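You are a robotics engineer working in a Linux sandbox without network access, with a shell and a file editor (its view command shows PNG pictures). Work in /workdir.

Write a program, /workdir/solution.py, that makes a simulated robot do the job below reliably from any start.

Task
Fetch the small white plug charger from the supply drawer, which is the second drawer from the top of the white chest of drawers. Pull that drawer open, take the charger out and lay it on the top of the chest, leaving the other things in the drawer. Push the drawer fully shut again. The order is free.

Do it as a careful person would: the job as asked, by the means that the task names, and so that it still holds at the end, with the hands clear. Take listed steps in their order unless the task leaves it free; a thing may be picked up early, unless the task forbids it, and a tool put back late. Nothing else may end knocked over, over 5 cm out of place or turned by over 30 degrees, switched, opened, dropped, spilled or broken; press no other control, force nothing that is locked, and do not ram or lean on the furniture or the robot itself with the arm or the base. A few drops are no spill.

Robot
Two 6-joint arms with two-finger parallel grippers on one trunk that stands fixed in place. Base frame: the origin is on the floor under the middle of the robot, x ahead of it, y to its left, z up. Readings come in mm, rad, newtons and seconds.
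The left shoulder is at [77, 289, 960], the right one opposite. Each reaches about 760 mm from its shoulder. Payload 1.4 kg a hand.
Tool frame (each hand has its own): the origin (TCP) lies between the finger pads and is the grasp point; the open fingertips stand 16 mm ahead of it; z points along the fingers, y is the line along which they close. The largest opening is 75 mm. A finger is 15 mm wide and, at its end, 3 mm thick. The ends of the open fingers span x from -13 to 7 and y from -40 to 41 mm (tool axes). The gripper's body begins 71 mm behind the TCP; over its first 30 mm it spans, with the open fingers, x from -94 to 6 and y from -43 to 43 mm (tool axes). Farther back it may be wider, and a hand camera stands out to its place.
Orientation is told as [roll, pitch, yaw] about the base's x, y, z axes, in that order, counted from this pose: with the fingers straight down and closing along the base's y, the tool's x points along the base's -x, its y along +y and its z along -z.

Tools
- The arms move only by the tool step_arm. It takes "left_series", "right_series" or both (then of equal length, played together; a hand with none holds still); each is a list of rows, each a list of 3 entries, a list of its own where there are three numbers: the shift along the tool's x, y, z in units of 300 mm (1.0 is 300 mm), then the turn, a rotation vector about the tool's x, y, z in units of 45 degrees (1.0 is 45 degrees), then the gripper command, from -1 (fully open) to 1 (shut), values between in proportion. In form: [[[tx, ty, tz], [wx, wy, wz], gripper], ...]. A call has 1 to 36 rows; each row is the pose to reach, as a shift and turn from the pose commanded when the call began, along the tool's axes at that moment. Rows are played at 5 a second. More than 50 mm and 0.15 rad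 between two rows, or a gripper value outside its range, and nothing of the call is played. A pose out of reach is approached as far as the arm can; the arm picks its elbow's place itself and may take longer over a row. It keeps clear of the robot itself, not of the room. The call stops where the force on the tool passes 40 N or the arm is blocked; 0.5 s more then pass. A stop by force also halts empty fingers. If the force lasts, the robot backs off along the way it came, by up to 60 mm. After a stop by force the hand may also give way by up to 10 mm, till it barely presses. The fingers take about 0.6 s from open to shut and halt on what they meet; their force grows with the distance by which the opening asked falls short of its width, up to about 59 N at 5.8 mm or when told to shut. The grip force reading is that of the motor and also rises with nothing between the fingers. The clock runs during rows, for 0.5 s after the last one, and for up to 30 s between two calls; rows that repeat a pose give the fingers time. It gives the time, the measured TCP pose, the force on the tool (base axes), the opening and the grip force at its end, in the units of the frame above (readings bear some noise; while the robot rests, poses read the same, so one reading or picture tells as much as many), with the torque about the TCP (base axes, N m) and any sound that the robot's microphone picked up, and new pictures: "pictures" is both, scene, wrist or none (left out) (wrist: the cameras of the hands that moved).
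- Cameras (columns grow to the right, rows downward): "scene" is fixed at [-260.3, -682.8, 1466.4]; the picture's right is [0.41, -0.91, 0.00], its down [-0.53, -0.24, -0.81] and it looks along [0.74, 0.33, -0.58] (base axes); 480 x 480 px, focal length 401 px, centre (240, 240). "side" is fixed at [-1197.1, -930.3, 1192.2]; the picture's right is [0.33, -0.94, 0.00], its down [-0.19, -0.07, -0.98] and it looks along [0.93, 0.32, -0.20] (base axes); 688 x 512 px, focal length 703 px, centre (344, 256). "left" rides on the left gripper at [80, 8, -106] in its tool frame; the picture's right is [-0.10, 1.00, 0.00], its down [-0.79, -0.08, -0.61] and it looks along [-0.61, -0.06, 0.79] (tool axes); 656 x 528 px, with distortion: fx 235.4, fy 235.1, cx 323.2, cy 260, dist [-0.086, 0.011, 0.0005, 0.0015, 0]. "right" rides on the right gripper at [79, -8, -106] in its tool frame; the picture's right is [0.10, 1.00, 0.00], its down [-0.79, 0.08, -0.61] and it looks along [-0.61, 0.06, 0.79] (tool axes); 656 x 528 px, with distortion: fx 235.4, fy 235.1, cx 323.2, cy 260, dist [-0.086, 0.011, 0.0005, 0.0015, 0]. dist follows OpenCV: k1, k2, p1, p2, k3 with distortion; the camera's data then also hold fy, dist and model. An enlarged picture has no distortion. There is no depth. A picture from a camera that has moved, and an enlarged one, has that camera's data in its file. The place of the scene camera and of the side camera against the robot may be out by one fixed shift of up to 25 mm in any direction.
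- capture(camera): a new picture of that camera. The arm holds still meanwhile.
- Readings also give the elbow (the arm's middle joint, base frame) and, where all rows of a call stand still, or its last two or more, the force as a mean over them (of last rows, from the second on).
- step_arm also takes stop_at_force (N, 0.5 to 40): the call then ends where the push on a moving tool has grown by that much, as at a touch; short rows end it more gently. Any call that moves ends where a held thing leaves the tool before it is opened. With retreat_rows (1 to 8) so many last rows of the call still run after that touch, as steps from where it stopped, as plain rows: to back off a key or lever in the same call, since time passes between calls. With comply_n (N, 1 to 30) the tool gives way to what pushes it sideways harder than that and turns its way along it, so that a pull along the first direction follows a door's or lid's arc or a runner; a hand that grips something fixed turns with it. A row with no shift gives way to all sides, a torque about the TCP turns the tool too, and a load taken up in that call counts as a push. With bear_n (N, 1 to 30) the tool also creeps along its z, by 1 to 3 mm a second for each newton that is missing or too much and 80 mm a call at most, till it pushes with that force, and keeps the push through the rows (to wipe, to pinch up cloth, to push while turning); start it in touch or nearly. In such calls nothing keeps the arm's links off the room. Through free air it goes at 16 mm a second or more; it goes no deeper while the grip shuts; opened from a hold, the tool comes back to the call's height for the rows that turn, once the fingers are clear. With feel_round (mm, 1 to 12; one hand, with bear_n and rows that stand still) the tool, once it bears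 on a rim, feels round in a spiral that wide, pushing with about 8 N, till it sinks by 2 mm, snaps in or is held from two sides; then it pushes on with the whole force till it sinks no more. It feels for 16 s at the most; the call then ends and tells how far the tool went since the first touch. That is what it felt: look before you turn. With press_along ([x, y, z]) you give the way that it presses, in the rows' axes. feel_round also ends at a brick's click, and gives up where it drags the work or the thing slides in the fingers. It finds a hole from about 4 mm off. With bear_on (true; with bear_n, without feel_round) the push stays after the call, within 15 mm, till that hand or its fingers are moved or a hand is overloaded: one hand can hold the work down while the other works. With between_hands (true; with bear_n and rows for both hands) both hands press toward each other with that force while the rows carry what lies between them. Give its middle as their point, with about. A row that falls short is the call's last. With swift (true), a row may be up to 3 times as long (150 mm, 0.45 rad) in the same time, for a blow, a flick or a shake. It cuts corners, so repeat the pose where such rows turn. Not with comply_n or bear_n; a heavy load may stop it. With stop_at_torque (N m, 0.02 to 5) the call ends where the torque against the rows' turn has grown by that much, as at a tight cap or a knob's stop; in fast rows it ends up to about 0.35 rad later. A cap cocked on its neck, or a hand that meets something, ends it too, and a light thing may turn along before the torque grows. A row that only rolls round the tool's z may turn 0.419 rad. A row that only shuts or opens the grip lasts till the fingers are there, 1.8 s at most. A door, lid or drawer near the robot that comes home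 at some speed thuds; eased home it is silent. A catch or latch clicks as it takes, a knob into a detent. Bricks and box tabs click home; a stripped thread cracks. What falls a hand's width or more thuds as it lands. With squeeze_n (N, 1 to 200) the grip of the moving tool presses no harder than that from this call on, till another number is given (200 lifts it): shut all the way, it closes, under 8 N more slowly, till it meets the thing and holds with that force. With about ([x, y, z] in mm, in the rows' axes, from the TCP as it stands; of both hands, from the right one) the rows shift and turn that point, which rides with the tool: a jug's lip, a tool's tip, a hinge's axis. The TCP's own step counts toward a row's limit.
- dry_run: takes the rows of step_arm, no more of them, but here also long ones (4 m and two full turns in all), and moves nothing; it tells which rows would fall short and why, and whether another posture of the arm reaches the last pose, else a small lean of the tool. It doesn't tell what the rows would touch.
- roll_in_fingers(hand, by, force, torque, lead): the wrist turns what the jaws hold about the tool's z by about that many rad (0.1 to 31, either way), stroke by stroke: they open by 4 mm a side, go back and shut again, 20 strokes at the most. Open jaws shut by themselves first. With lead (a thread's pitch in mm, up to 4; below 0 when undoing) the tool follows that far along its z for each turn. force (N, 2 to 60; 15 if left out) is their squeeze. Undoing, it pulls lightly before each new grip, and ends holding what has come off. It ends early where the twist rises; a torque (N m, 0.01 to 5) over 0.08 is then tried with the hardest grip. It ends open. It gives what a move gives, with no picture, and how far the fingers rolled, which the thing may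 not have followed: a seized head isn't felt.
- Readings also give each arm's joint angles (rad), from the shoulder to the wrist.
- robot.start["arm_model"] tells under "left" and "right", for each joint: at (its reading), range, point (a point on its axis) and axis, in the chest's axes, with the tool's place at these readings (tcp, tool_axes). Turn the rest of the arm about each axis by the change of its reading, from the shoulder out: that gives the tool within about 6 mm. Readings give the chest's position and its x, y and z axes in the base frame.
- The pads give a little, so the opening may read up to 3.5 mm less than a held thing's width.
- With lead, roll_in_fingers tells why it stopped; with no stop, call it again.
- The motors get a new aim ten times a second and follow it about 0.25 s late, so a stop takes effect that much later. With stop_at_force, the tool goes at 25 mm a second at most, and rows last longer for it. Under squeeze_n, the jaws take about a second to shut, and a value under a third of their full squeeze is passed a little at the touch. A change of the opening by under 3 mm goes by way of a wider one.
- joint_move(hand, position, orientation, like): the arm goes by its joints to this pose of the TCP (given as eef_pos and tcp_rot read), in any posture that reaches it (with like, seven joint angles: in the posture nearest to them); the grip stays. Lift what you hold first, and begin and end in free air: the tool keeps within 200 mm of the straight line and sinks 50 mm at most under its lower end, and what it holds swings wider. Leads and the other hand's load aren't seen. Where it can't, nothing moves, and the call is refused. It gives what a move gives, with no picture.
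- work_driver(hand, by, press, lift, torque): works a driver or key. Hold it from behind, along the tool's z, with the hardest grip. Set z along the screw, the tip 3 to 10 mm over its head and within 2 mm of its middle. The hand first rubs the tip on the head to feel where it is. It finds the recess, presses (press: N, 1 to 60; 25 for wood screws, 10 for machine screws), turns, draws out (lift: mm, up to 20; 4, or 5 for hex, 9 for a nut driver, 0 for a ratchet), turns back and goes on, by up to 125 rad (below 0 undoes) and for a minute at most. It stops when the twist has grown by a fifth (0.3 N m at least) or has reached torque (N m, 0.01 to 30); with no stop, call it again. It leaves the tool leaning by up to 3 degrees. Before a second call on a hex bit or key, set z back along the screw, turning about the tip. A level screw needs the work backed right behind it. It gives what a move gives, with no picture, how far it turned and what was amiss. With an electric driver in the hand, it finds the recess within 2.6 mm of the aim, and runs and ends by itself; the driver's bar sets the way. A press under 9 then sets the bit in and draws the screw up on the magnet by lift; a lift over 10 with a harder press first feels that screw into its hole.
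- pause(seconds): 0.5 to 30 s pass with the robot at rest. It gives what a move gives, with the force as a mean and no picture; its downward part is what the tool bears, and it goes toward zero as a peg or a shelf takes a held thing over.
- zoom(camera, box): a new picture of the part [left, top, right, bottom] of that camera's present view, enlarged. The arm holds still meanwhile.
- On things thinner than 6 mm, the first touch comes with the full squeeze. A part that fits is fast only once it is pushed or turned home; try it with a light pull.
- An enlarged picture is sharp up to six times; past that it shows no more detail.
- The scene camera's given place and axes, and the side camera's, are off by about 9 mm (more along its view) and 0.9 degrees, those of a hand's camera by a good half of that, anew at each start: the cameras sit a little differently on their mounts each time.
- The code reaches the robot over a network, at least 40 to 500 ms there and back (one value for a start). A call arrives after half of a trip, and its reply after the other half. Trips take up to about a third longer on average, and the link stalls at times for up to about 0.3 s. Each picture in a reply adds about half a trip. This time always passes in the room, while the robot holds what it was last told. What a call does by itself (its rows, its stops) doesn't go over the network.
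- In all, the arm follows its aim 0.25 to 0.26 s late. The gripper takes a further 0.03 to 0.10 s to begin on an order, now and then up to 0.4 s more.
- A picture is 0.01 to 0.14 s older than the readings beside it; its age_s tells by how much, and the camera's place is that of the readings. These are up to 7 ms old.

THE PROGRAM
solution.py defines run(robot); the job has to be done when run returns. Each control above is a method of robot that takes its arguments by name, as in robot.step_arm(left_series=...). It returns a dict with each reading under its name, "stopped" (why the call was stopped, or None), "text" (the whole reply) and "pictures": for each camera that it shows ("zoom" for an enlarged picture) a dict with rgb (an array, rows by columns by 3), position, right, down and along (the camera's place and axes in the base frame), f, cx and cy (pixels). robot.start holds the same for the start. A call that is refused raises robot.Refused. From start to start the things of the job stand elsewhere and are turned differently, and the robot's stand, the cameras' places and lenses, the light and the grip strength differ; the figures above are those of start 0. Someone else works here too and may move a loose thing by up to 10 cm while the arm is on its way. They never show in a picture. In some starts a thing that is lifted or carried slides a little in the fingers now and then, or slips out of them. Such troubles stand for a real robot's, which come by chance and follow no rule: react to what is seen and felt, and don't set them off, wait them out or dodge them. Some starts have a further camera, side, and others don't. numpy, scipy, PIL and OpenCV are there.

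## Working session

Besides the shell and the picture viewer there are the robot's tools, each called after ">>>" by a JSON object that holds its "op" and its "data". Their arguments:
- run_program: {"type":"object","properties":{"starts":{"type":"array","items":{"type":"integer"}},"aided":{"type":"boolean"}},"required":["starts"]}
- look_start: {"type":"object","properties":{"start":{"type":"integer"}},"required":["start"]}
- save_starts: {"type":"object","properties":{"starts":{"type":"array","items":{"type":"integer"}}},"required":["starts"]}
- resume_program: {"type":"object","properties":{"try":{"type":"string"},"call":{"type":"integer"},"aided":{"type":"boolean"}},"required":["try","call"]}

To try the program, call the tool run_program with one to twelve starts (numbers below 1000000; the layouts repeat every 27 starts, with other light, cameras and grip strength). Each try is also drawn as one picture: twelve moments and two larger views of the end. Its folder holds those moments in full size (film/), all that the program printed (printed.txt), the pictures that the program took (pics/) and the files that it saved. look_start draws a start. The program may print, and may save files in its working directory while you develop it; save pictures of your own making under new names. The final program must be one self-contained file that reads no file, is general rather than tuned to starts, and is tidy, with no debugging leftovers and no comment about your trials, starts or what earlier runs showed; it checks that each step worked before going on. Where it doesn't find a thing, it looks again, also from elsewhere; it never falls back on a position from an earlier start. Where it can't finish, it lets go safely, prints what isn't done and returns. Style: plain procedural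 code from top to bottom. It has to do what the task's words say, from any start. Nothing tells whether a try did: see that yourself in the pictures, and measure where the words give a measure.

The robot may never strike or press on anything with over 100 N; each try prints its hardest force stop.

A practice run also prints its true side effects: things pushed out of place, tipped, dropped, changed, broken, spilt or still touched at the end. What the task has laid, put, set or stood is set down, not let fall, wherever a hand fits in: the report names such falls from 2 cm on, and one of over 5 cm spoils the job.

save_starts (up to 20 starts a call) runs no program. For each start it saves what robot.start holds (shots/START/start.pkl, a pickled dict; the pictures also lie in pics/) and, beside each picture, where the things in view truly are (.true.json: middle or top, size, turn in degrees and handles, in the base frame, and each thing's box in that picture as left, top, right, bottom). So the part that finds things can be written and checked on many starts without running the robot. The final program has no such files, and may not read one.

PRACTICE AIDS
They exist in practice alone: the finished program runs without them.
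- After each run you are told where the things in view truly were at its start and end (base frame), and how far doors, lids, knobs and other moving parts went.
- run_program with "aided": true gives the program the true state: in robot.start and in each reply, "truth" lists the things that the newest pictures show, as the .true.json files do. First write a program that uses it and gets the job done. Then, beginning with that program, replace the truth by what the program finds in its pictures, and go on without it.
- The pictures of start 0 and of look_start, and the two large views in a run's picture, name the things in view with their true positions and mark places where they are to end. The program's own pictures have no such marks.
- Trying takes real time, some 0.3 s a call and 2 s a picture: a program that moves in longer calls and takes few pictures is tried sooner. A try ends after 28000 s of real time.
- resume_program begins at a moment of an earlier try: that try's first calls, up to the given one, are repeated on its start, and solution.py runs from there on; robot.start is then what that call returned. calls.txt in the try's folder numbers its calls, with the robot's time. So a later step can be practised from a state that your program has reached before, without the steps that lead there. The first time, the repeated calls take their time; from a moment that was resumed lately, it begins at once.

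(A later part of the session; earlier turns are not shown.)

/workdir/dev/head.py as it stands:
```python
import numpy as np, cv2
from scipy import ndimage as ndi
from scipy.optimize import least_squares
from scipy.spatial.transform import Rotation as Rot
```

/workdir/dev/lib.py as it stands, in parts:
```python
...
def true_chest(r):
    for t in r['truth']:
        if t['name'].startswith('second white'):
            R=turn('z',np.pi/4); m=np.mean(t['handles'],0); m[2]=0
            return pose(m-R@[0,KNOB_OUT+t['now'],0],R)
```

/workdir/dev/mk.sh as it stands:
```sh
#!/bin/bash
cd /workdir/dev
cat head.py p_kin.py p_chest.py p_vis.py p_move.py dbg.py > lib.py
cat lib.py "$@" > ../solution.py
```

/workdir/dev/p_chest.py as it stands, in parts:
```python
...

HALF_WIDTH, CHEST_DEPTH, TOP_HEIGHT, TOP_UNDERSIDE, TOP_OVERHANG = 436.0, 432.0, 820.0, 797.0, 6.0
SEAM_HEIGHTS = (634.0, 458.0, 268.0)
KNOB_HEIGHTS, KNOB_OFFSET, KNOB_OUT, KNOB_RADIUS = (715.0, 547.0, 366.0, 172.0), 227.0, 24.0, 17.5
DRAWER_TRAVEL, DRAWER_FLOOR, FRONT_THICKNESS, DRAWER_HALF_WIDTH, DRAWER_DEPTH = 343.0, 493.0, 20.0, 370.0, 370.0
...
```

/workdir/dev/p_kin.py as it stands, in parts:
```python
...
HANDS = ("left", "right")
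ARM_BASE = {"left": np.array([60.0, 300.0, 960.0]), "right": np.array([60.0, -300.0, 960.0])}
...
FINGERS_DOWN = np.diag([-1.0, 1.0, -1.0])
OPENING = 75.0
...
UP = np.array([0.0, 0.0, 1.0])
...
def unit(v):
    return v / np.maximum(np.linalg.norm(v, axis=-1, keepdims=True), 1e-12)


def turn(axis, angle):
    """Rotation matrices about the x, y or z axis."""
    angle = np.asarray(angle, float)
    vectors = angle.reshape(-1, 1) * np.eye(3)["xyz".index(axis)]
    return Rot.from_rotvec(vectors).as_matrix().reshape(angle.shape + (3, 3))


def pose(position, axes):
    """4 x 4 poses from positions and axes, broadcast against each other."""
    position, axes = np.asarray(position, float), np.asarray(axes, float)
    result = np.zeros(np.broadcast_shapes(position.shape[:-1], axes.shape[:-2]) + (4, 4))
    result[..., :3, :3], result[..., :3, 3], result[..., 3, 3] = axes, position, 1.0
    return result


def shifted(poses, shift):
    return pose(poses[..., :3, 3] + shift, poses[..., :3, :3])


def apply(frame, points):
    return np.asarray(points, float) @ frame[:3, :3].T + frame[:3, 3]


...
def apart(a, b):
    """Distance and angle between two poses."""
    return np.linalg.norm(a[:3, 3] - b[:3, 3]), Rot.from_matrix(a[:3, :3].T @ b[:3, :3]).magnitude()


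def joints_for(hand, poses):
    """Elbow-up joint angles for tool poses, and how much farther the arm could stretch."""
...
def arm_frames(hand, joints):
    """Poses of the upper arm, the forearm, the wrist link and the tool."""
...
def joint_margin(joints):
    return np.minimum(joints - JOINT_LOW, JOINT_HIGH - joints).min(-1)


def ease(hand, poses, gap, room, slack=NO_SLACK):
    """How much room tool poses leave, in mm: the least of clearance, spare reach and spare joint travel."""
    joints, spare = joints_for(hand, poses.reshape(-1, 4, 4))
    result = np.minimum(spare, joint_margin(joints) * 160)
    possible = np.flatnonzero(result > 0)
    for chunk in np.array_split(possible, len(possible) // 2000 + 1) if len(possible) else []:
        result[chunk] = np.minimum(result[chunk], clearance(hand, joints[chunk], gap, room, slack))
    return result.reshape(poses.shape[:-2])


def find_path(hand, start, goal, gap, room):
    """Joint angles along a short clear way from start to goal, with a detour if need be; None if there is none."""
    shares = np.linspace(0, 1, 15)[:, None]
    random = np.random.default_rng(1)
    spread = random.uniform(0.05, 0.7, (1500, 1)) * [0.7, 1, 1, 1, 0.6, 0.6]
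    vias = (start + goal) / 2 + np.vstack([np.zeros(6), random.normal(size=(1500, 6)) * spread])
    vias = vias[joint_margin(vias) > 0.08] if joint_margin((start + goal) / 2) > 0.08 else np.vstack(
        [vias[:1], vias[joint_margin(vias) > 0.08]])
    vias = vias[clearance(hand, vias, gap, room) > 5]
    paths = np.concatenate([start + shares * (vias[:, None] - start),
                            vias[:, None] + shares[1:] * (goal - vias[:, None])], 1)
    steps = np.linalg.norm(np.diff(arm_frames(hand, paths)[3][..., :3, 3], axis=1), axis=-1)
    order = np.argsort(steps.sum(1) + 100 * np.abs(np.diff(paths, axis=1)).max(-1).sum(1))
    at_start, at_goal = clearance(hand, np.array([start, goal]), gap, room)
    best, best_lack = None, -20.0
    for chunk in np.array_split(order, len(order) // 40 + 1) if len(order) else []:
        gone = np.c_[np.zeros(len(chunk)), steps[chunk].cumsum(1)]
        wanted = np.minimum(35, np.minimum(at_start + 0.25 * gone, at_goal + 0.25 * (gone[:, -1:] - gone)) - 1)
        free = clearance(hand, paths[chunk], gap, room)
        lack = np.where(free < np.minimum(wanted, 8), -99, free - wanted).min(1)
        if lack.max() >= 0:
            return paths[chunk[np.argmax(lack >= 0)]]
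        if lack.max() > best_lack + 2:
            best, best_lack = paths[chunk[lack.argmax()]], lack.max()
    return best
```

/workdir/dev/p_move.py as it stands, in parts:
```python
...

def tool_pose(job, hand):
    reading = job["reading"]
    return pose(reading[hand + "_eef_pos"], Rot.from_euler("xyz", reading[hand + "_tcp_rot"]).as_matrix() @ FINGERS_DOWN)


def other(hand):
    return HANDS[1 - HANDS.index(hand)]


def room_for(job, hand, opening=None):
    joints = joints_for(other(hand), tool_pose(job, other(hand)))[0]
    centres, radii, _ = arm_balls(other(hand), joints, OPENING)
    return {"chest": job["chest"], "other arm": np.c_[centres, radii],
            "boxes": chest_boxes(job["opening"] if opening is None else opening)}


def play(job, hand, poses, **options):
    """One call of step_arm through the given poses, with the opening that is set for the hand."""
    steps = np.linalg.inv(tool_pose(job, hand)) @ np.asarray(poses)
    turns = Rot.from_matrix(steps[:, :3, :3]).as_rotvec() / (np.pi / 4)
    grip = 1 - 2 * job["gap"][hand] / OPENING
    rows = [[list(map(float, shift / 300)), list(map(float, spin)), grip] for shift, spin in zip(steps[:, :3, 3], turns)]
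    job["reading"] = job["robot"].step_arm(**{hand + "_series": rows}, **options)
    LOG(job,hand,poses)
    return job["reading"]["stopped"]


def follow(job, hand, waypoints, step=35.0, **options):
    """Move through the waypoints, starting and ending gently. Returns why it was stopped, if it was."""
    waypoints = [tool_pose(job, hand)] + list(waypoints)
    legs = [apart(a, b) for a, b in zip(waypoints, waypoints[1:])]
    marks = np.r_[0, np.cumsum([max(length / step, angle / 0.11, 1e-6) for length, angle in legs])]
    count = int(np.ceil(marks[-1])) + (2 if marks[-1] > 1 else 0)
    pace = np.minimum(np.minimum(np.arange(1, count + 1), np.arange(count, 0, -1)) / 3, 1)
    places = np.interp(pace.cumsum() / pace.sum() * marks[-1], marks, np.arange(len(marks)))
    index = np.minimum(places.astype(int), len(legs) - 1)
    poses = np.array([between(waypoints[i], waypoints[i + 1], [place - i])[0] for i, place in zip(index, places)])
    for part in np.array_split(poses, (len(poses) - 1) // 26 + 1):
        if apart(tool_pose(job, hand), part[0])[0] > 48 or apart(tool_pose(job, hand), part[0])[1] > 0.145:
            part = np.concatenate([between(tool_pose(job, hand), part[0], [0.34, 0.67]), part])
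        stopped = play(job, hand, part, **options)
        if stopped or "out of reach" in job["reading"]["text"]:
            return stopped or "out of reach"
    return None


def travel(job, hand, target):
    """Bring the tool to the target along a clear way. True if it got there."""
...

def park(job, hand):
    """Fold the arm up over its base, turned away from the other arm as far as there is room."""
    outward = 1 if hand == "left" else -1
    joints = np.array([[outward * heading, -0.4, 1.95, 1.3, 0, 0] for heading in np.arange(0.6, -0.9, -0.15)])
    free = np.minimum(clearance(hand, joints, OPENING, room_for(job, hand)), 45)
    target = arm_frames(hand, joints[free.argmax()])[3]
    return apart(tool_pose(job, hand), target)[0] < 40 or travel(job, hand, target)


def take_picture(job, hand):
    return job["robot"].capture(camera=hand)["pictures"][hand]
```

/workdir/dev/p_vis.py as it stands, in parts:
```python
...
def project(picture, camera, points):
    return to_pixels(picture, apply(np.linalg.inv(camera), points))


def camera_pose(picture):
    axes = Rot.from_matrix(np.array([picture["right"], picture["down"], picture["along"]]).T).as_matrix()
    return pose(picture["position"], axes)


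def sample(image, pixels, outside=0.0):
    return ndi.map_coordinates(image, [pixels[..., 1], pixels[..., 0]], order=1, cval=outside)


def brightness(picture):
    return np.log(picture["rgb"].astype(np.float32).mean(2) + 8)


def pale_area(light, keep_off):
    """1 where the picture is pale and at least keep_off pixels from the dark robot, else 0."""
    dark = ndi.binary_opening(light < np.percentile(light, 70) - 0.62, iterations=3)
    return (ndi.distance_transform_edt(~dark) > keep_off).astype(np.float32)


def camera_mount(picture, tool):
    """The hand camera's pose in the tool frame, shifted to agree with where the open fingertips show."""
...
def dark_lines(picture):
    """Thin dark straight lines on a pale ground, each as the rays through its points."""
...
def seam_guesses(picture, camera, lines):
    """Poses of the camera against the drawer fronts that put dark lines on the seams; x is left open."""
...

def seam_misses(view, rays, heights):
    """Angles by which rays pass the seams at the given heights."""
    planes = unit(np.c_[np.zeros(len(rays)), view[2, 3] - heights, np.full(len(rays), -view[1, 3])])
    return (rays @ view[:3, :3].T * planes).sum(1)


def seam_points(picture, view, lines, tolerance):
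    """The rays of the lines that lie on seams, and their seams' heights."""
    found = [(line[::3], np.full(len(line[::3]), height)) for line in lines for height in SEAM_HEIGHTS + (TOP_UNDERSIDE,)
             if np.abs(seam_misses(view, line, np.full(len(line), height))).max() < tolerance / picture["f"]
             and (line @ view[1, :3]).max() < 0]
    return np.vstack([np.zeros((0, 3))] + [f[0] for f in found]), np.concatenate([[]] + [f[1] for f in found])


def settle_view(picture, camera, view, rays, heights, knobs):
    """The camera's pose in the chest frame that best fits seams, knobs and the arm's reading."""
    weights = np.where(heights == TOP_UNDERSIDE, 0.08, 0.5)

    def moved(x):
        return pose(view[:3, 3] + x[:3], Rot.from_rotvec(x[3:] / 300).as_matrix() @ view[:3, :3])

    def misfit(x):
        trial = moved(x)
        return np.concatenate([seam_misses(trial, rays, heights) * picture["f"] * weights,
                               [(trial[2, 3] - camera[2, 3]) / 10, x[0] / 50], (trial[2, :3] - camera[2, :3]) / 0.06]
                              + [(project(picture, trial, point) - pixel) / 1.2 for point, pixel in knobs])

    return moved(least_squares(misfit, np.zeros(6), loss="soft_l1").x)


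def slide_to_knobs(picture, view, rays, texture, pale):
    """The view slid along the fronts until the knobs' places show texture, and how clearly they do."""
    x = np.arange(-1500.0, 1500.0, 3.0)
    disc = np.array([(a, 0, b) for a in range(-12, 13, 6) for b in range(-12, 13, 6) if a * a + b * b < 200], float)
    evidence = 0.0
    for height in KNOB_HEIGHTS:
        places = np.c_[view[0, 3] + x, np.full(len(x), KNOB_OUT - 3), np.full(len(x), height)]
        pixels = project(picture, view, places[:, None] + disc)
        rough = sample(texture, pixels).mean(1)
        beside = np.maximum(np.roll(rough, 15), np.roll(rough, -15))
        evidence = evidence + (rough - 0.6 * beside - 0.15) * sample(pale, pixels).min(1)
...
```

```bash
cd /workdir/dev; python3 - <<'E'
import re
s=open('p_vis.py').read()
a=s.index('def seam_misses(')
s=s[:a]+'''def seam_misses(view, rays, heights):
    """Angles by which rays pass the seams at the given heights; the one under the top stands out a little."""
    out = np.where(heights == TOP_UNDERSIDE, TOP_OVERHANG, 0.0)
    planes = unit(np.c_[np.zeros(len(rays)), view[2, 3] - heights, out - view[1, 3]])
    return (rays @ view[:3, :3].T * planes).sum(1)


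def seam_points(picture, view, lines, tolerance):
    """The rays of the lines that lie on seams, and their seams' heights."""
    found = [(line[::3], np.full(len(line[::3]), height)) for line in lines for height in SEAM_HEIGHTS + (TOP_UNDERSIDE,)
             if np.abs(seam_misses(view, line, np.full(len(line), height))).max() < tolerance / picture["f"]
             and (line @ view[1, :3]).max() < 0]
    return np.vstack([np.zeros((0, 3))] + [f[0] for f in found]), np.concatenate([[]] + [f[1] for f in found])


def seam_misfit(view, rays, heights):
    return seam_misses(view, rays, heights) * np.where(heights == TOP_UNDERSIDE, 15, 70)


def settle_view(camera, view, rays, heights):
    """The camera's pose in the chest frame that best fits the seams and the arm's reading."""
    def moved(x):
        return pose(view[:3, 3] + [0, x[0], x[1]], Rot.from_rotvec(x[2:] / 300).as_matrix() @ view[:3, :3])

    def misfit(x):
        trial = moved(x)
        return np.r_[seam_misfit(trial, rays, heights), (trial[2, 3] - camera[2, 3]) / 6,
                     (trial[2, :3] - camera[2, :3]) / 0.06]

    return moved(least_squares(misfit, np.zeros(5), loss="soft_l1").x)


def roughness(light):
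    return np.minimum(ndi.gaussian_gradient_magnitude(light, 1.0) / 0.03, 1)


def slide_to_knobs(picture, view, rays, texture, pale):
    """The view slid along the fronts until the knobs' places show texture, and how clearly they do."""
    x = np.arange(-1500.0, 1500.0, 3.0)
    disc = np.array([(a, 0, b) for a in range(-12, 13, 6) for b in range(-12, 13, 6) if a * a + b * b < 200], float)
    evidence = 0.0
    for height in KNOB_HEIGHTS:
        places = np.c_[view[0, 3] + x, np.full(len(x), KNOB_OUT - 3), np.full(len(x), height)]
        pixels = project(picture, view, places[:, None] + disc)
        rough = sample(texture, pixels).mean(1)
        beside = np.maximum(np.roll(rough, 15), np.roll(rough, -15))
        evidence = evidence + (rough - 0.6 * beside - 0.15) * sample(pale, pixels).min(1)
    step = int(round(KNOB_OFFSET / 3))
    score = np.roll(evidence, step) + np.roll(evidence, -step)
    directions = rays @ view[:3, :3].T
    on_front = -directions[:, 0] * view[1, 3] / directions[:, 1]
    score -= 8 * (np.abs(on_front - x[:, None]) > HALF_WIDTH + 25).mean(1)
    return shifted(view, [-view[0, 3] - x[score.argmax()], 0, 0]), score.max()


def view_of_fronts(picture, camera):
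    """What a picture shows of the shut drawer fronts: the camera's pose in the chest frame, seams and knobs."""
    lines, light = dark_lines(picture), brightness(picture)
    texture, pale = roughness(light), pale_area(light, 3)
    best = None
    for view in seam_guesses(picture, camera, lines):
        for tolerance in (7.0, 3.0):
            rays, heights = seam_points(picture, view, lines, tolerance)
            if len(set(heights)) >= 2:
                view = settle_view(camera, view, rays, heights)
        if len(set(heights)) < 2 or abs(view[2, 3] - camera[2, 3]) > 45:
            continue
        view, knob_score = slide_to_knobs(picture, view, rays, texture, pale)
        score = knob_score * np.sqrt(len(rays))
        if knob_score > 0.5 and (best is None or score > best["score"]):
            best = {"view": view, "rays": rays, "heights": heights, "score": score}
    if best is not None:
        knobs = np.array([[x, KNOB_OUT, z] for x in (-KNOB_OFFSET, KNOB_OFFSET) for z in KNOB_HEIGHTS])
        best["knobs"] = knobs[sample(pale, project(picture, best["view"], knobs)) > 0.5]
        best["knob rays"] = unit(apply(np.linalg.inv(best["view"]), best["knobs"]))
    return best


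def find_knob(picture, view, expected):
    """The middle of a knob near where it is expected (chest frame), from its round rim and its glints; or None."""
    light = brightness(picture)
    texture, pale, light = roughness(light), pale_area(light, 2), ndi.gaussian_filter(light, 0.7)
    steps = np.arange(-62.0, 62.1, 1.0)
    grid = expected + np.stack(np.meshgrid(steps, [0.0], steps, indexing="ij"), -1)[:, 0]
    pixels = project(picture, view, grid)
    free, flat = sample(pale, pixels), sample(light, pixels)
    rough = sample(texture, pixels) * free
    along_x, along_z = np.gradient(flat)
    x, z = np.meshgrid(np.arange(-28, 29), np.arange(-28, 29), indexing="ij")
    radius, angle = np.hypot(x, z), np.arctan2(z, x)

    def mean_over(image, region):
        return cv2.filter2D(image, -1, region / region.sum())

    rim = 0.0
    for direction in np.arange(0, np.pi, np.pi / 12):
        slope = np.minimum(np.abs(along_x * np.cos(direction) + along_z * np.sin(direction)) / 0.035, 1) * free
        rim = rim + mean_over(slope, (np.abs(radius - KNOB_RADIUS) < 1.3) & (np.abs(np.sin(angle - direction)) < 0.14)) / 12
    score = rim + 0.5 * mean_over(rough, radius < KNOB_RADIUS + 1) - 0.5 * mean_over(rough, (radius > 22) & (radius < 28))
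    score = np.where(np.linalg.norm(grid - expected, axis=-1) < 38, score, 0)
    DEBUG.update(knob_score=score.max())
    return grid[np.unravel_index(score.argmax(), score.shape)] if score.max() > 0.3 else None
DEBUG={}
'''
s=s.replace('''expected = np.arctan2(heights''','''expected = np.arctan2(heights''')
open('p_vis.py','w').write(s)
s=open('p_chest.py').read()
s=s.replace('820.0, 797.0, 6.0','820.0, 795.0, 8.0').replace('24.0, 17.5','24.0, 16.0')
open('p_chest.py','w').write(s)
s=open('p_kin.py').read()
s=s.replace('''joint_margin(joints) * 160''','''joint_margin(joints - room["offsets"]) * 160''')
s=s.replace('''    vias = vias[joint_margin(vias) > 0.08] if joint_margin((start + goal) / 2) > 0.08 else np.vstack(
        [vias[:1], vias[joint_margin(vias) > 0.08]])
''','''    vias = vias[(joint_margin(vias - room["offsets"]) > 0.08) | (np.arange(len(vias)) == 0)]
''')
open('p_kin.py','w').write(s)
s=open('p_move.py').read()
s=s.replace('''def tool_pose(job, hand):
    reading = job["reading"]
    return pose(reading[hand + "_eef_pos"], Rot.from_euler("xyz", reading[hand + "_tcp_rot"]).as_matrix() @ FINGERS_DOWN)
''','''def read_pose(job, hand):
    """The tool's pose as the motors tell it."""
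    reading = job["reading"]
    return pose(reading[hand + "_eef_pos"], Rot.from_euler("xyz", reading[hand + "_tcp_rot"]).as_matrix() @ FINGERS_DOWN)


def with_offsets(hand, poses, offsets):
    return arm_frames(hand, joints_for(hand, poses)[0] + offsets)[3]


def tool_pose(job, hand):
    """The tool's pose, corrected for the joint offsets that the pictures have shown."""
    return with_offsets(hand, read_pose(job, hand), job["offsets"][hand])
''')
s=s.replace('''"other arm": np.c_[centres, radii],''','''"other arm": np.c_[centres, radii], "offsets": job["offsets"][hand],''')
s=s.replace('''steps = np.linalg.inv(tool_pose(job, hand)) @ np.asarray(poses)''','''steps = np.linalg.inv(read_pose(job, hand)) @ with_offsets(hand, np.asarray(poses), -job["offsets"][hand])''')
s=s.replace('''        if apart(tool_pose(job, hand), part[0])[0] > 48 or apart(tool_pose(job, hand), part[0])[1] > 0.145:
''','''        distance, angle = apart(tool_pose(job, hand), part[0])
        if distance > 42 or angle > 0.13:
''')
s=s.replace('''def park(''','''def settle(job, hand, target, tolerance=3.0):
    """Work against the joints' friction until the tool is at a nearby target."""
    for _ in range(4):
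        distance, angle = apart(tool_pose(job, hand), target)
        if distance < tolerance and angle < 0.03 or follow(job, hand, [target], step=15):
            break


def set_fingers(job, hand, gap, **options):
    job["gap"][hand] = gap
    play(job, hand, [tool_pose(job, hand)] * 4, **options)
    return job["reading"][hand + "_finger_gap"]


def park(''')
open('p_move.py','w').write(s)
E
cat > p_find.py <<'E'
# ---------------------------------------------------------------- finding the chest


def camera_now(job, hand):
    return tool_pose(job, hand) @ job["mount"][hand]


def in_chest(job, poses):
    return np.linalg.inv(job["chest"]) @ poses


def note_mount(job, hand, picture):
    """Refine the camera's place on the hand from a picture, while the fingers are wide open."""
    mount = camera_mount(picture, read_pose(job, hand)) if job["reading"][hand + "_finger_gap"] > OPENING - 1 else None
    if mount is not None:
        job["mount shifts"][hand].append(mount[:3, 3])
        job["mount"][hand] = pose(np.median(job["mount shifts"][hand], 0), mount[:3, :3])


def fit_chest_and_offsets(job):
    """The chest's place and both arms' joint offsets that best explain all views of the fronts so far."""
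    def unpack(x):
        return pose([x[0], x[1], 0], turn("z", x[2] / 500)), dict(zip(HANDS, x[3:].reshape(2, 6) / 500))

    def misfit(x):
        chest, offsets = unpack(x)
        terms = [offsets[hand] / OFFSET_SPREAD for hand in HANDS]
        for seen in job["views"]:
            hand = seen["hand"]
            tool = arm_frames(hand, seen["joints"] + offsets[hand])[3]
            view = np.linalg.inv(chest) @ tool @ job["mount"][hand]
            rays = seen["knob rays"] @ view[:3, :3].T
            beside = view[0, 3] + rays[:, 0] * (KNOB_OUT - view[1, 3]) / rays[:, 1] - seen["knobs"][:, 0]
            terms += [seam_misfit(view, seen["rays"], seen["heights"]) * np.sqrt(50 / len(seen["rays"])),
                      beside / 4 / np.sqrt(max(len(beside), 1)), (tool[:3, 3] - seen["read place"]) / 15]
        return np.concatenate(terms)

    chest = job["chest"]
    start = np.r_[chest[:2, 3], 500 * np.arctan2(chest[1, 0], chest[0, 0]), 500 * np.ravel(list(job["offsets"].values()))]
    job["chest"], job["offsets"] = unpack(least_squares(misfit, start, loss="soft_l1", max_nfev=40).x)


def look_at_fronts(job, hand, picture=None, least_score=12):
    """Take in one view of the shut fronts. True if they were recognised where they should be."""
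    picture = picture or take_picture(job, hand)
    note_mount(job, hand, picture)
    camera = camera_now(job, hand)
    seen = view_of_fronts(picture, camera)
    SAVE(job,hand,picture,'front')
    if seen is None or seen["score"] < least_score:
        return False
    chest = camera @ np.linalg.inv(seen["view"])
    level = turn("z", np.arctan2(chest[1, 0], chest[0, 0]))
    if job["chest"] is None:
        job["chest"] = pose((camera[:3, 3] - level @ seen["view"][:3, 3]) * [1, 1, 0], level)
    distance, angle = apart(in_chest(job, camera), seen["view"])
    if distance > 70 or angle > 0.2:
        return False
    read = read_pose(job, hand)
    job["views"].append(dict(seen, hand=hand, joints=joints_for(hand, read)[0], **{"read place": read[:3, 3]}))
    fit_chest_and_offsets(job)
    return True


def find_chest(job):
    """Recognise the chest in the hand cameras, from other postures if the first pictures don't do."""
    for hand in HANDS:
        look_at_fronts(job, hand, job["reading"]["pictures"].get(hand), least_score=30)
    for hand in HANDS:
        for heading, pitch in ((-0.7, 0.4), (0.0, 0.4), (0.7, 0.4)):
            if job["chest"] is None:
                place = ARM_BASE[hand] * [1, 0.5, 1] + [220, 0, 60]
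                follow(job, hand, [pose(place, turn("z", heading) @ turn("y", -pitch) @ FINGERS_DOWN)])
                look_at_fronts(job, hand, least_score=30)
    return job["chest"] is not None


def facing(heading, pitch):
    """Tool axes in the chest frame: fingers down, pitched toward the chest, then turned about the vertical."""
    return turn("z", np.asarray(heading) - np.pi / 2) @ turn("y", -np.asarray(pitch)) @ FINGERS_DOWN


def survey(job, hand):
    """Look at the fronts from the space that the hand will work in, to learn its joint offsets there."""
    x, y, heading = np.meshgrid(np.arange(-200, 300, 30), np.arange(120, 330, 30), np.arange(-0.9, 0.91, 0.15))
    learnt = 0
    for height, pitch in ((720, 0.7), (540, 0.25)):
        poses = job["chest"] @ pose(np.stack([x, y, np.full(x.shape, height)], -1), facing(heading, pitch))
        merit = np.minimum(ease(hand, poses, OPENING, room_for(job, hand)), 45)
        merit = np.where(merit > 20, merit - 12 * np.abs(heading) - np.hypot(x - 60, y - 200) / 12, -np.inf)
        if np.isfinite(merit.max()) and travel(job, hand, poses[np.unravel_index(merit.argmax(), merit.shape)]):
            learnt += look_at_fronts(job, hand)
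    return learnt


# ---------------------------------------------------------------- the drawer

KNOB_SLACK = (0, 0, 0, 4, 13, 99)
KNOB_STANDOFF = 55.0


def knob_pose(side, opening, around, lean):
    """Grip on a knob of the supply drawer (chest frame): leaning from its axis, at 'around' = 0 from above."""
    axes = turn("y", around) @ turn("x", lean) @ np.array([[0, 1, 0], [0, 0, -1], [-1, 0, 0.0]])
    knob = np.stack(np.broadcast_arrays(side * KNOB_OFFSET, np.asarray(opening) + KNOB_OUT, KNOB_HEIGHTS[1]), -1)
    return pose(knob + 5 * turn("y", around) @ -UP, axes)


def plan_pull(job, hand):
    """The grip on a knob with which this hand draws the drawer out farthest, and with the most room."""
    arounds, leans = np.radians(np.arange(-90, 91, 10)), np.radians(np.arange(10, 47, 3))
    openings = np.linspace(job["opening"], DRAWER_TRAVEL, 9)
    best = None
    for side in (-1, 1):
        table = np.array([ease(hand, job["chest"] @ knob_pose(side, opening, arounds[:, None], leans), OPENING,
                               room_for(job, hand, opening), KNOB_SLACK) for opening in openings])
        standoff = job["chest"] @ knob_pose(side, job["opening"] + KNOB_STANDOFF, arounds[:, None], leans)
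        table[0] = np.minimum(table[0], ease(hand, standoff, OPENING, room_for(job, hand)))
        for count in range(2, len(openings) + 1):
            for first in np.flatnonzero(leans < np.radians(35)):
                for last in range(first, min(first + 7, len(leans))):
                    index = np.linspace(first, last, count).round().astype(int)
                    room = table[np.arange(count), :, index].min(0)
                    merit = 10 * openings[count - 1] + np.minimum(room, 28) - 3 * np.abs(arounds) - 0.5 * (last - first)
                    merit = np.where(room > 11, merit, -np.inf)
                    if np.isfinite(merit.max()) and (best is None or merit.max() > best["merit"]):
                        best = {"merit": merit.max(), "hand": hand, "side": side, "around": arounds[merit.argmax()],
                                "leans": (leans[first], leans[last]), "to": openings[count - 1],'room':room[merit.argmax()]}
    return best


def grip_knob(job, plan):
    """Line the open fingers up with the knob by sight, bring their tips to the drawer front and shut them."""
    hand, side = plan["hand"], plan["side"]
    grip = knob_pose(side, job["opening"], plan["around"], plan["leans"][0])
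    job["gap"][hand] = OPENING
    if not travel(job, hand, job["chest"] @ shifted(grip, [0, KNOB_STANDOFF, 0])):
        return False
    expected = np.array([side * KNOB_OFFSET, job["opening"] + KNOB_OUT, KNOB_HEIGHTS[1]])
    picture = take_picture(job, hand)
    if job["opening"] == 0:
        look_at_fronts(job, hand, picture, least_score=6)
    knob = find_knob(picture, in_chest(job, camera_now(job, hand)), expected)
    SAVE(job,hand,picture,'knob'); NOTE('knob',None if knob is None else knob-expected,DEBUG['knob_score'])
    if knob is None:
        return False
    grip = shifted(grip, knob - expected)
    settle(job, hand, job["chest"] @ shifted(grip, [0, 28, 0]))
    follow(job, hand, [job["chest"] @ shifted(grip, [0, -6, 0])], step=6, stop_at_force=12)
    SAVE(job,hand,take_picture(job,hand),'atknob')
    return 2 * KNOB_RADIUS - 8 < set_fingers(job, hand, 0.0, squeeze_n=45) < 2 * KNOB_RADIUS + 8


def back_off(job, hand, distance=60.0):
    """Withdraw the hand from the drawer front in the direction that leaves the most room."""
    now = tool_pose(job, hand)
    ways = unit(np.array([[x, y, z] for x in (-0.5, 0, 0.5) for y in (0.3, 0.6, 1) for z in (0, 0.5, 1)]) * 1.0)
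    moves = ways[:, None] @ job["chest"][:3, :3].T * distance * np.array([0.5, 1.0])[:, None]
    room = ease(hand, shifted(now, moves), job["gap"][hand], room_for(job, hand), KNOB_SLACK).min(1)
    merit = np.minimum(room, 20) + 8 * ways[:, 1] - 12 * np.abs(ways[:, 0])
    follow(job, hand, [shifted(now, moves[merit.argmax(), 1])], step=15)


def pull(job, plan):
    """Draw the drawer out by the gripped knob, slowly over the last part, and let go. True if the grip held."""
    hand, start, begin = plan["hand"], tool_pose(job, plan["hand"]), job["opening"]
    outward = job["chest"][:3, 1]
    lean = plan["leans"][1] - plan["leans"][0]
    about = job["chest"][:3, :3] @ turn("y", plan["around"])[:, 0]
    end = pose(start[:3, 3] + outward * (plan["to"] - begin - 22), Rot.from_rotvec(about * lean).as_matrix() @ start[:3, :3])
    follow(job, hand, [end], step=14)
    left = plan["to"] - begin - (tool_pose(job, hand) - start)[:3, 3] @ outward
    follow(job, hand, [shifted(tool_pose(job, hand), outward * np.clip(left + 6, 0, 45))], step=5, stop_at_force=9)
    held = job["reading"][hand + "_finger_gap"] > 2 * KNOB_RADIUS - 9
    job["opening"] = min(begin + (tool_pose(job, hand) - start)[:3, 3] @ outward, DRAWER_TRAVEL)
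    SAVE(job,hand,take_picture(job,hand),'pulled')
    set_fingers(job, hand, OPENING)
    back_off(job, hand)
    return held


def open_drawer(job):
    for _ in range(5):
        if job["opening"] > DRAWER_TRAVEL - 15:
            break
        plans = [plan for plan in (plan_pull(job, hand) for hand in HANDS) if plan]
        NOTE('plans',plans)
        if not plans:
            break
        plan = max(plans, key=lambda p: p["merit"])
        hand = plan["hand"]
        park(job, other(hand))
        if grip_knob(job, plan):
            pull(job, plan)
        else:
            set_fingers(job, hand, OPENING)
            back_off(job, hand)
        NOTE('opening',job['opening'],TRUTH(job,'second white','now'))
        park(job, hand)
E
sed -i 's/^NO_SLACK = .*/&\nOFFSET_SPREAD = np.radians([0.7, 0.8, 1.3, 3.0, 2.5, 3.0])/' p_kin.py
cat > dbg.py <<'E'
import pickle
np.set_printoptions(precision=1,suppress=True,linewidth=190)
def NOTE(*a):
    a=[round(float(x),2) if isinstance(x,(float,np.floating)) else x for x in a]
    with open('log.txt','a') as f: print(*a,file=f)
def LOG(job,hand,poses):
    r=job['reading']; d=np.linalg.inv(poses[-1])@tool_pose(job,hand)
    extra=[l for l in r['text'].split('\n') if not l.startswith(('left','right','chest','time_s'))]
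    P=tool_pose(job,hand) if job['chest'] is None else np.linalg.inv(job['chest'])@tool_pose(job,hand)
    NOTE(f"  {hand[0]} t{r['time_s']} n{len(poses)}",P[:3,3],'err',tool_pose(job,hand)[:3,3]-poses[-1][:3,3],round(np.degrees(apart(d,np.eye(4))[1]),1),'F',r[hand+'_wrist_force'],'gap',r[hand+'_finger_gap'],r['stopped'] or '',extra or '')
def keep(name,r): pickle.dump(r,open(name+'.pkl','wb'))
def TRUTH(job,name,key=None):
    for t in job['reading'].get('truth',[]):
        if t['name'].startswith(name): return t[key] if key else t
COUNT=[0]
def SAVE(job,hand,picture,tag,**more):
    import copy
    COUNT[0]+=1
    j={k:v for k,v in job.items() if k not in('robot','reading')}; j['reading']={k:v for k,v in job['reading'].items() if k!='pictures'}
    keep(f'{COUNT[0]:02d}_{tag}',dict(job=j,hand=hand,picture=picture,**more))
def true_chest(r):
    for t in r.get('truth',[]):
        if t['name'].startswith('second white'):
            R=turn('z',np.pi/4); m=np.mean(t['handles'],0); m[2]=0
            return pose(m-R@[0,KNOB_OUT+t['now'],0],R)
E
cat > e5.py <<'E'
def run(robot):
    job={'robot':robot,'reading':robot.start,'gap':{h:75. for h in HANDS},'opening':0.,'chest':None,'views':[],
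         'offsets':{h:np.zeros(6) for h in HANDS},'mount shifts':{h:[] for h in HANDS}}
    job['mount']={h:np.linalg.inv(read_pose(job,h))@camera_pose(robot.start['pictures'][h]) for h in HANDS}
    C=true_chest(robot.start)
    def rep(t):
        D=np.linalg.inv(C)@job['chest']; NOTE(t,'chest err',D[:3,3],np.degrees(np.arctan2(D[1,0],D[0,0])),len(job['views']),*[np.degrees(job['offsets'][h]) for h in HANDS])
    find_chest(job); rep('first')
    for hand in ('right','left'):
        park(job,other(hand)); survey(job,hand); rep(hand); park(job,hand)
    open_drawer(job); rep('open')
    for hand in HANDS:
        x,y,z,hd,pt=np.meshgrid(np.arange(-200,300,30),np.arange(60,330,30),[680,720,760],np.arange(-0.9,0.91,0.3),[-0.3,-0.15,0,0.15])
        P=pose(np.stack([x,y,z],-1),facing(hd,pt)); e=ease(hand,job['chest']@P,75,room_for(job,hand))
        cam=P@job['mount'][hand]; ray=unit(np.array([30,170,493])-cam[...,:3,3]); loc=np.einsum('...ji,...j->...i',cam[...,:3,:3],ray)
        off=np.arccos(loc@unit(np.array([0,-0.45,1])))
        merit=np.where(e>20,np.minimum(e,35)-60*off+60*-ray[...,2]-10*np.abs(hd),-999)
        if merit.max()>-999 and travel(job,hand,job['chest']@P[np.unravel_index(merit.argmax(),merit.shape)]):
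            r=robot.capture(camera=hand); job['reading']['truth']=r.get('truth',[]); SAVE(job,hand,r['pictures'][hand],'inside')
            t=TRUTH(job,'plug')
            if t: NOTE('charger',apply(np.linalg.inv(C),t['centre'])-[0,TRUTH(job,'second white','now'),0],(t['yaw']-45+180)%360-180,t['tilt'])
            park(job,hand)
E
sed -i 's/p_move.py dbg.py/p_move.py p_find.py dbg.py/' mk.sh; ./mk.sh e5.py; python3 -c "import lib"
```

```text
(no output)
```

>>> {"op": "run_program", "data": {"starts": [0,2,13], "aided": true}}

```text
start 0: the program ran to its end; ended at 82 s after 30 calls; force stops 0; side effects: none; picture: runs/008_start0/film.png
truly, at the start (base frame, mm): second white chest drawer middle [526.0, -314.0, 527.0], slid to 0.0 (shut 0.0, open 343.0); white chest top top [573.0, -361.0, 820.0], turned -135.0 degrees; measuring jug middle [551.0, -325.0, 892.0], turned -115.0 degrees; tea towel middle [327.0, -467.0, 823.0], its own corners [[465.0, -437.0, 821.0], [461.0, -431.0, 823.0], [456.0, -438.0, 824.0], [457.0, -442.0, 825.0]], 27% lying open; top white chest drawer middle [527.0, -315.0, 696.0], slid to 0.0 (shut 0.0, open 343.0)
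truly, at the end (base frame, mm): second white chest drawer middle [287.0, -75.0, 527.0], slid to 338.6 (shut 0.0, open 343.0); plug charger middle [338.0, -85.0, 505.0], turned -61.0 degrees; white chest top top [573.0, -361.0, 820.0], turned -135.0 degrees; tea towel middle [327.0, -467.0, 823.0], its own corners [[465.0, -437.0, 821.0], [461.0, -431.0, 823.0], [456.0, -438.0, 824.0], [457.0, -442.0, 825.0]], 27% lying open; measuring jug middle [551.0, -325.0, 892.0], turned -115.0 degrees; mug middle [410.0, -665.0, 867.0], turned 175.0 degrees; top white chest drawer middle [527.0, -315.0, 696.0], slid to 0.0 (shut 0.0, open 343.0)
truly, parts that move: second white chest drawer slides from 0 (shut) to 343 (open) mm: 0 at the start, 0 to 338.6 on the way, 338.6 at the end; top white chest drawer slides from 0 (shut) to 343 (open) mm: 0 at the start, 0 to 0 on the way, 0 at the end; third white chest drawer slides from 0 (shut) to 343 (open) mm: 0 at the start, 0 to 0 on the way, 0 at the end

start 2: the program ran to its end; ended at 121 s after 44 calls; force stops 0; side effects: none; picture: runs/008_start2/film.png
truly, at the start (base frame, mm): second white chest drawer middle [561.0, -349.0, 527.0], slid to 0.0 (shut 0.0, open 343.0); white chest top top [609.0, -397.0, 820.0], turned -135.0 degrees; tea towel middle [362.0, -503.0, 823.0], its own corners [[501.0, -472.0, 821.0], [497.0, -467.0, 823.0], [491.0, -474.0, 824.0], [492.0, -477.0, 825.0]], 27% lying open; measuring jug middle [587.0, -361.0, 892.0], turned -115.0 degrees; top white chest drawer middle [562.0, -350.0, 696.0], slid to 0.0 (shut 0.0, open 343.0)
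truly, at the end (base frame, mm): second white chest drawer middle [324.0, -112.0, 527.0], slid to 335.4 (shut 0.0, open 343.0); plug charger middle [412.0, -223.0, 505.0], turned 131.0 degrees; white chest top top [609.0, -397.0, 820.0], turned -135.0 degrees; tea towel middle [362.0, -503.0, 823.0], its own corners [[501.0, -472.0, 821.0], [497.0, -467.0, 823.0], [491.0, -474.0, 824.0], [492.0, -477.0, 825.0]], 27% lying open; measuring jug middle [587.0, -361.0, 892.0], turned -115.0 degrees; mug middle [445.0, -700.0, 867.0], turned 175.0 degrees
truly, parts that move: second white chest drawer slides from 0 (shut) to 343 (open) mm: 0 at the start, 0 to 335.4 on the way, 335.4 at the end; top white chest drawer slides from 0 (shut) to 343 (open) mm: 0 at the start, 0 to 0 on the way, 0 at the end; third white chest drawer slides from 0 (shut) to 343 (open) mm: 0 at the start, 0 to 0 on the way, 0 at the end

start 13: the program ran to its end; ended at 79 s after 30 calls; force stops 0; side effects: none; picture: runs/008_start13/film.png
truly, at the start (base frame, mm): second white chest drawer middle [455.0, -526.0, 527.0], slid to 0.0 (shut 0.0, open 343.0); white chest top top [503.0, -574.0, 820.0], turned -135.0 degrees; measuring jug middle [481.0, -538.0, 892.0], turned -115.0 degrees; tea towel middle [256.0, -680.0, 823.0], its own corners [[394.0, -649.0, 821.0], [390.0, -643.0, 823.0], [385.0, -650.0, 824.0], [386.0, -654.0, 825.0]], 27% lying open
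truly, at the end (base frame, mm): second white chest drawer middle [249.0, -320.0, 527.0], slid to 291.5 (shut 0.0, open 343.0); plug charger middle [500.0, -342.0, 505.0], turned -5.0 degrees; white chest top top [503.0, -574.0, 820.0], turned -135.0 degrees; measuring jug middle [481.0, -538.0, 892.0], turned -115.0 degrees; tea towel middle [256.0, -680.0, 823.0], its own corners [[394.0, -649.0, 821.0], [390.0, -643.0, 823.0], [385.0, -650.0, 824.0], [386.0, -654.0, 825.0]], 27% lying open; top white chest drawer middle [456.0, -527.0, 696.0], slid to 0.0 (shut 0.0, open 343.0)
truly, parts that move: second white chest drawer slides from 0 (shut) to 343 (open) mm: 0 at the start, 0 to 291.7 on the way, 291.5 at the end; top white chest drawer slides from 0 (shut) to 343 (open) mm: 0 at the start, 0 to 0 on the way, 0 at the end; third white chest drawer slides from 0 (shut) to 343 (open) mm: 0 at the start, 0 to 0 on the way, 0 at the end
```

```bash
cd /workdir; ls; ls runs; ls dev; wc -l dev/*.py; cat dev/mk.sh
```

```text
dev
g0.py
k0.py
m.png
m_left.png
m_right.png
m_scene.png
mont.py
pics
runs
shots
solution.py
start0
summ.py
003_start13
004_start0
005_start0
006_start9
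007_start0
007_start12
007_start15
007_start16
008_start0
008_start13
008_start2
b0.py
base0.py
c0.py
dbg.py
e1.py
e2.py
e3.py
e4.py
e5.py
head.py
lib.py
m.png
m2.png
mk.sh
obs.pkl
ov.py
p_chest.py
p_find.py
p_kin.py
p_move.py
p_vis.py
show.py
t_cal.py
t_cal2.py
t_knob.py
t_rim.py
t_start.py
tu.py
vis0.py
    25 dev/b0.py
    37 dev/base0.py
    12 dev/c0.py
    25 dev/dbg.py
    21 dev/e1.py
    19 dev/e2.py
    21 dev/e3.py
    17 dev/e4.py
    22 dev/e5.py
     4 dev/head.py
   760 dev/lib.py
    20 dev/ov.py
    29 dev/p_chest.py
   199 dev/p_find.py
   169 dev/p_kin.py
    99 dev/p_move.py
   235 dev/p_vis.py
     9 dev/show.py
    20 dev/t_cal.py
    40 dev/t_cal2.py
    31 dev/t_knob.py
    25 dev/t_rim.py
    14 dev/t_start.py
    12 dev/tu.py
    51 dev/vis0.py
  1916 total
#!/bin/bash
cd /workdir/dev
cat head.py p_kin.py p_chest.py p_vis.py p_move.py p_find.py dbg.py > lib.py
cat lib.py "$@" > ../solution.py
```

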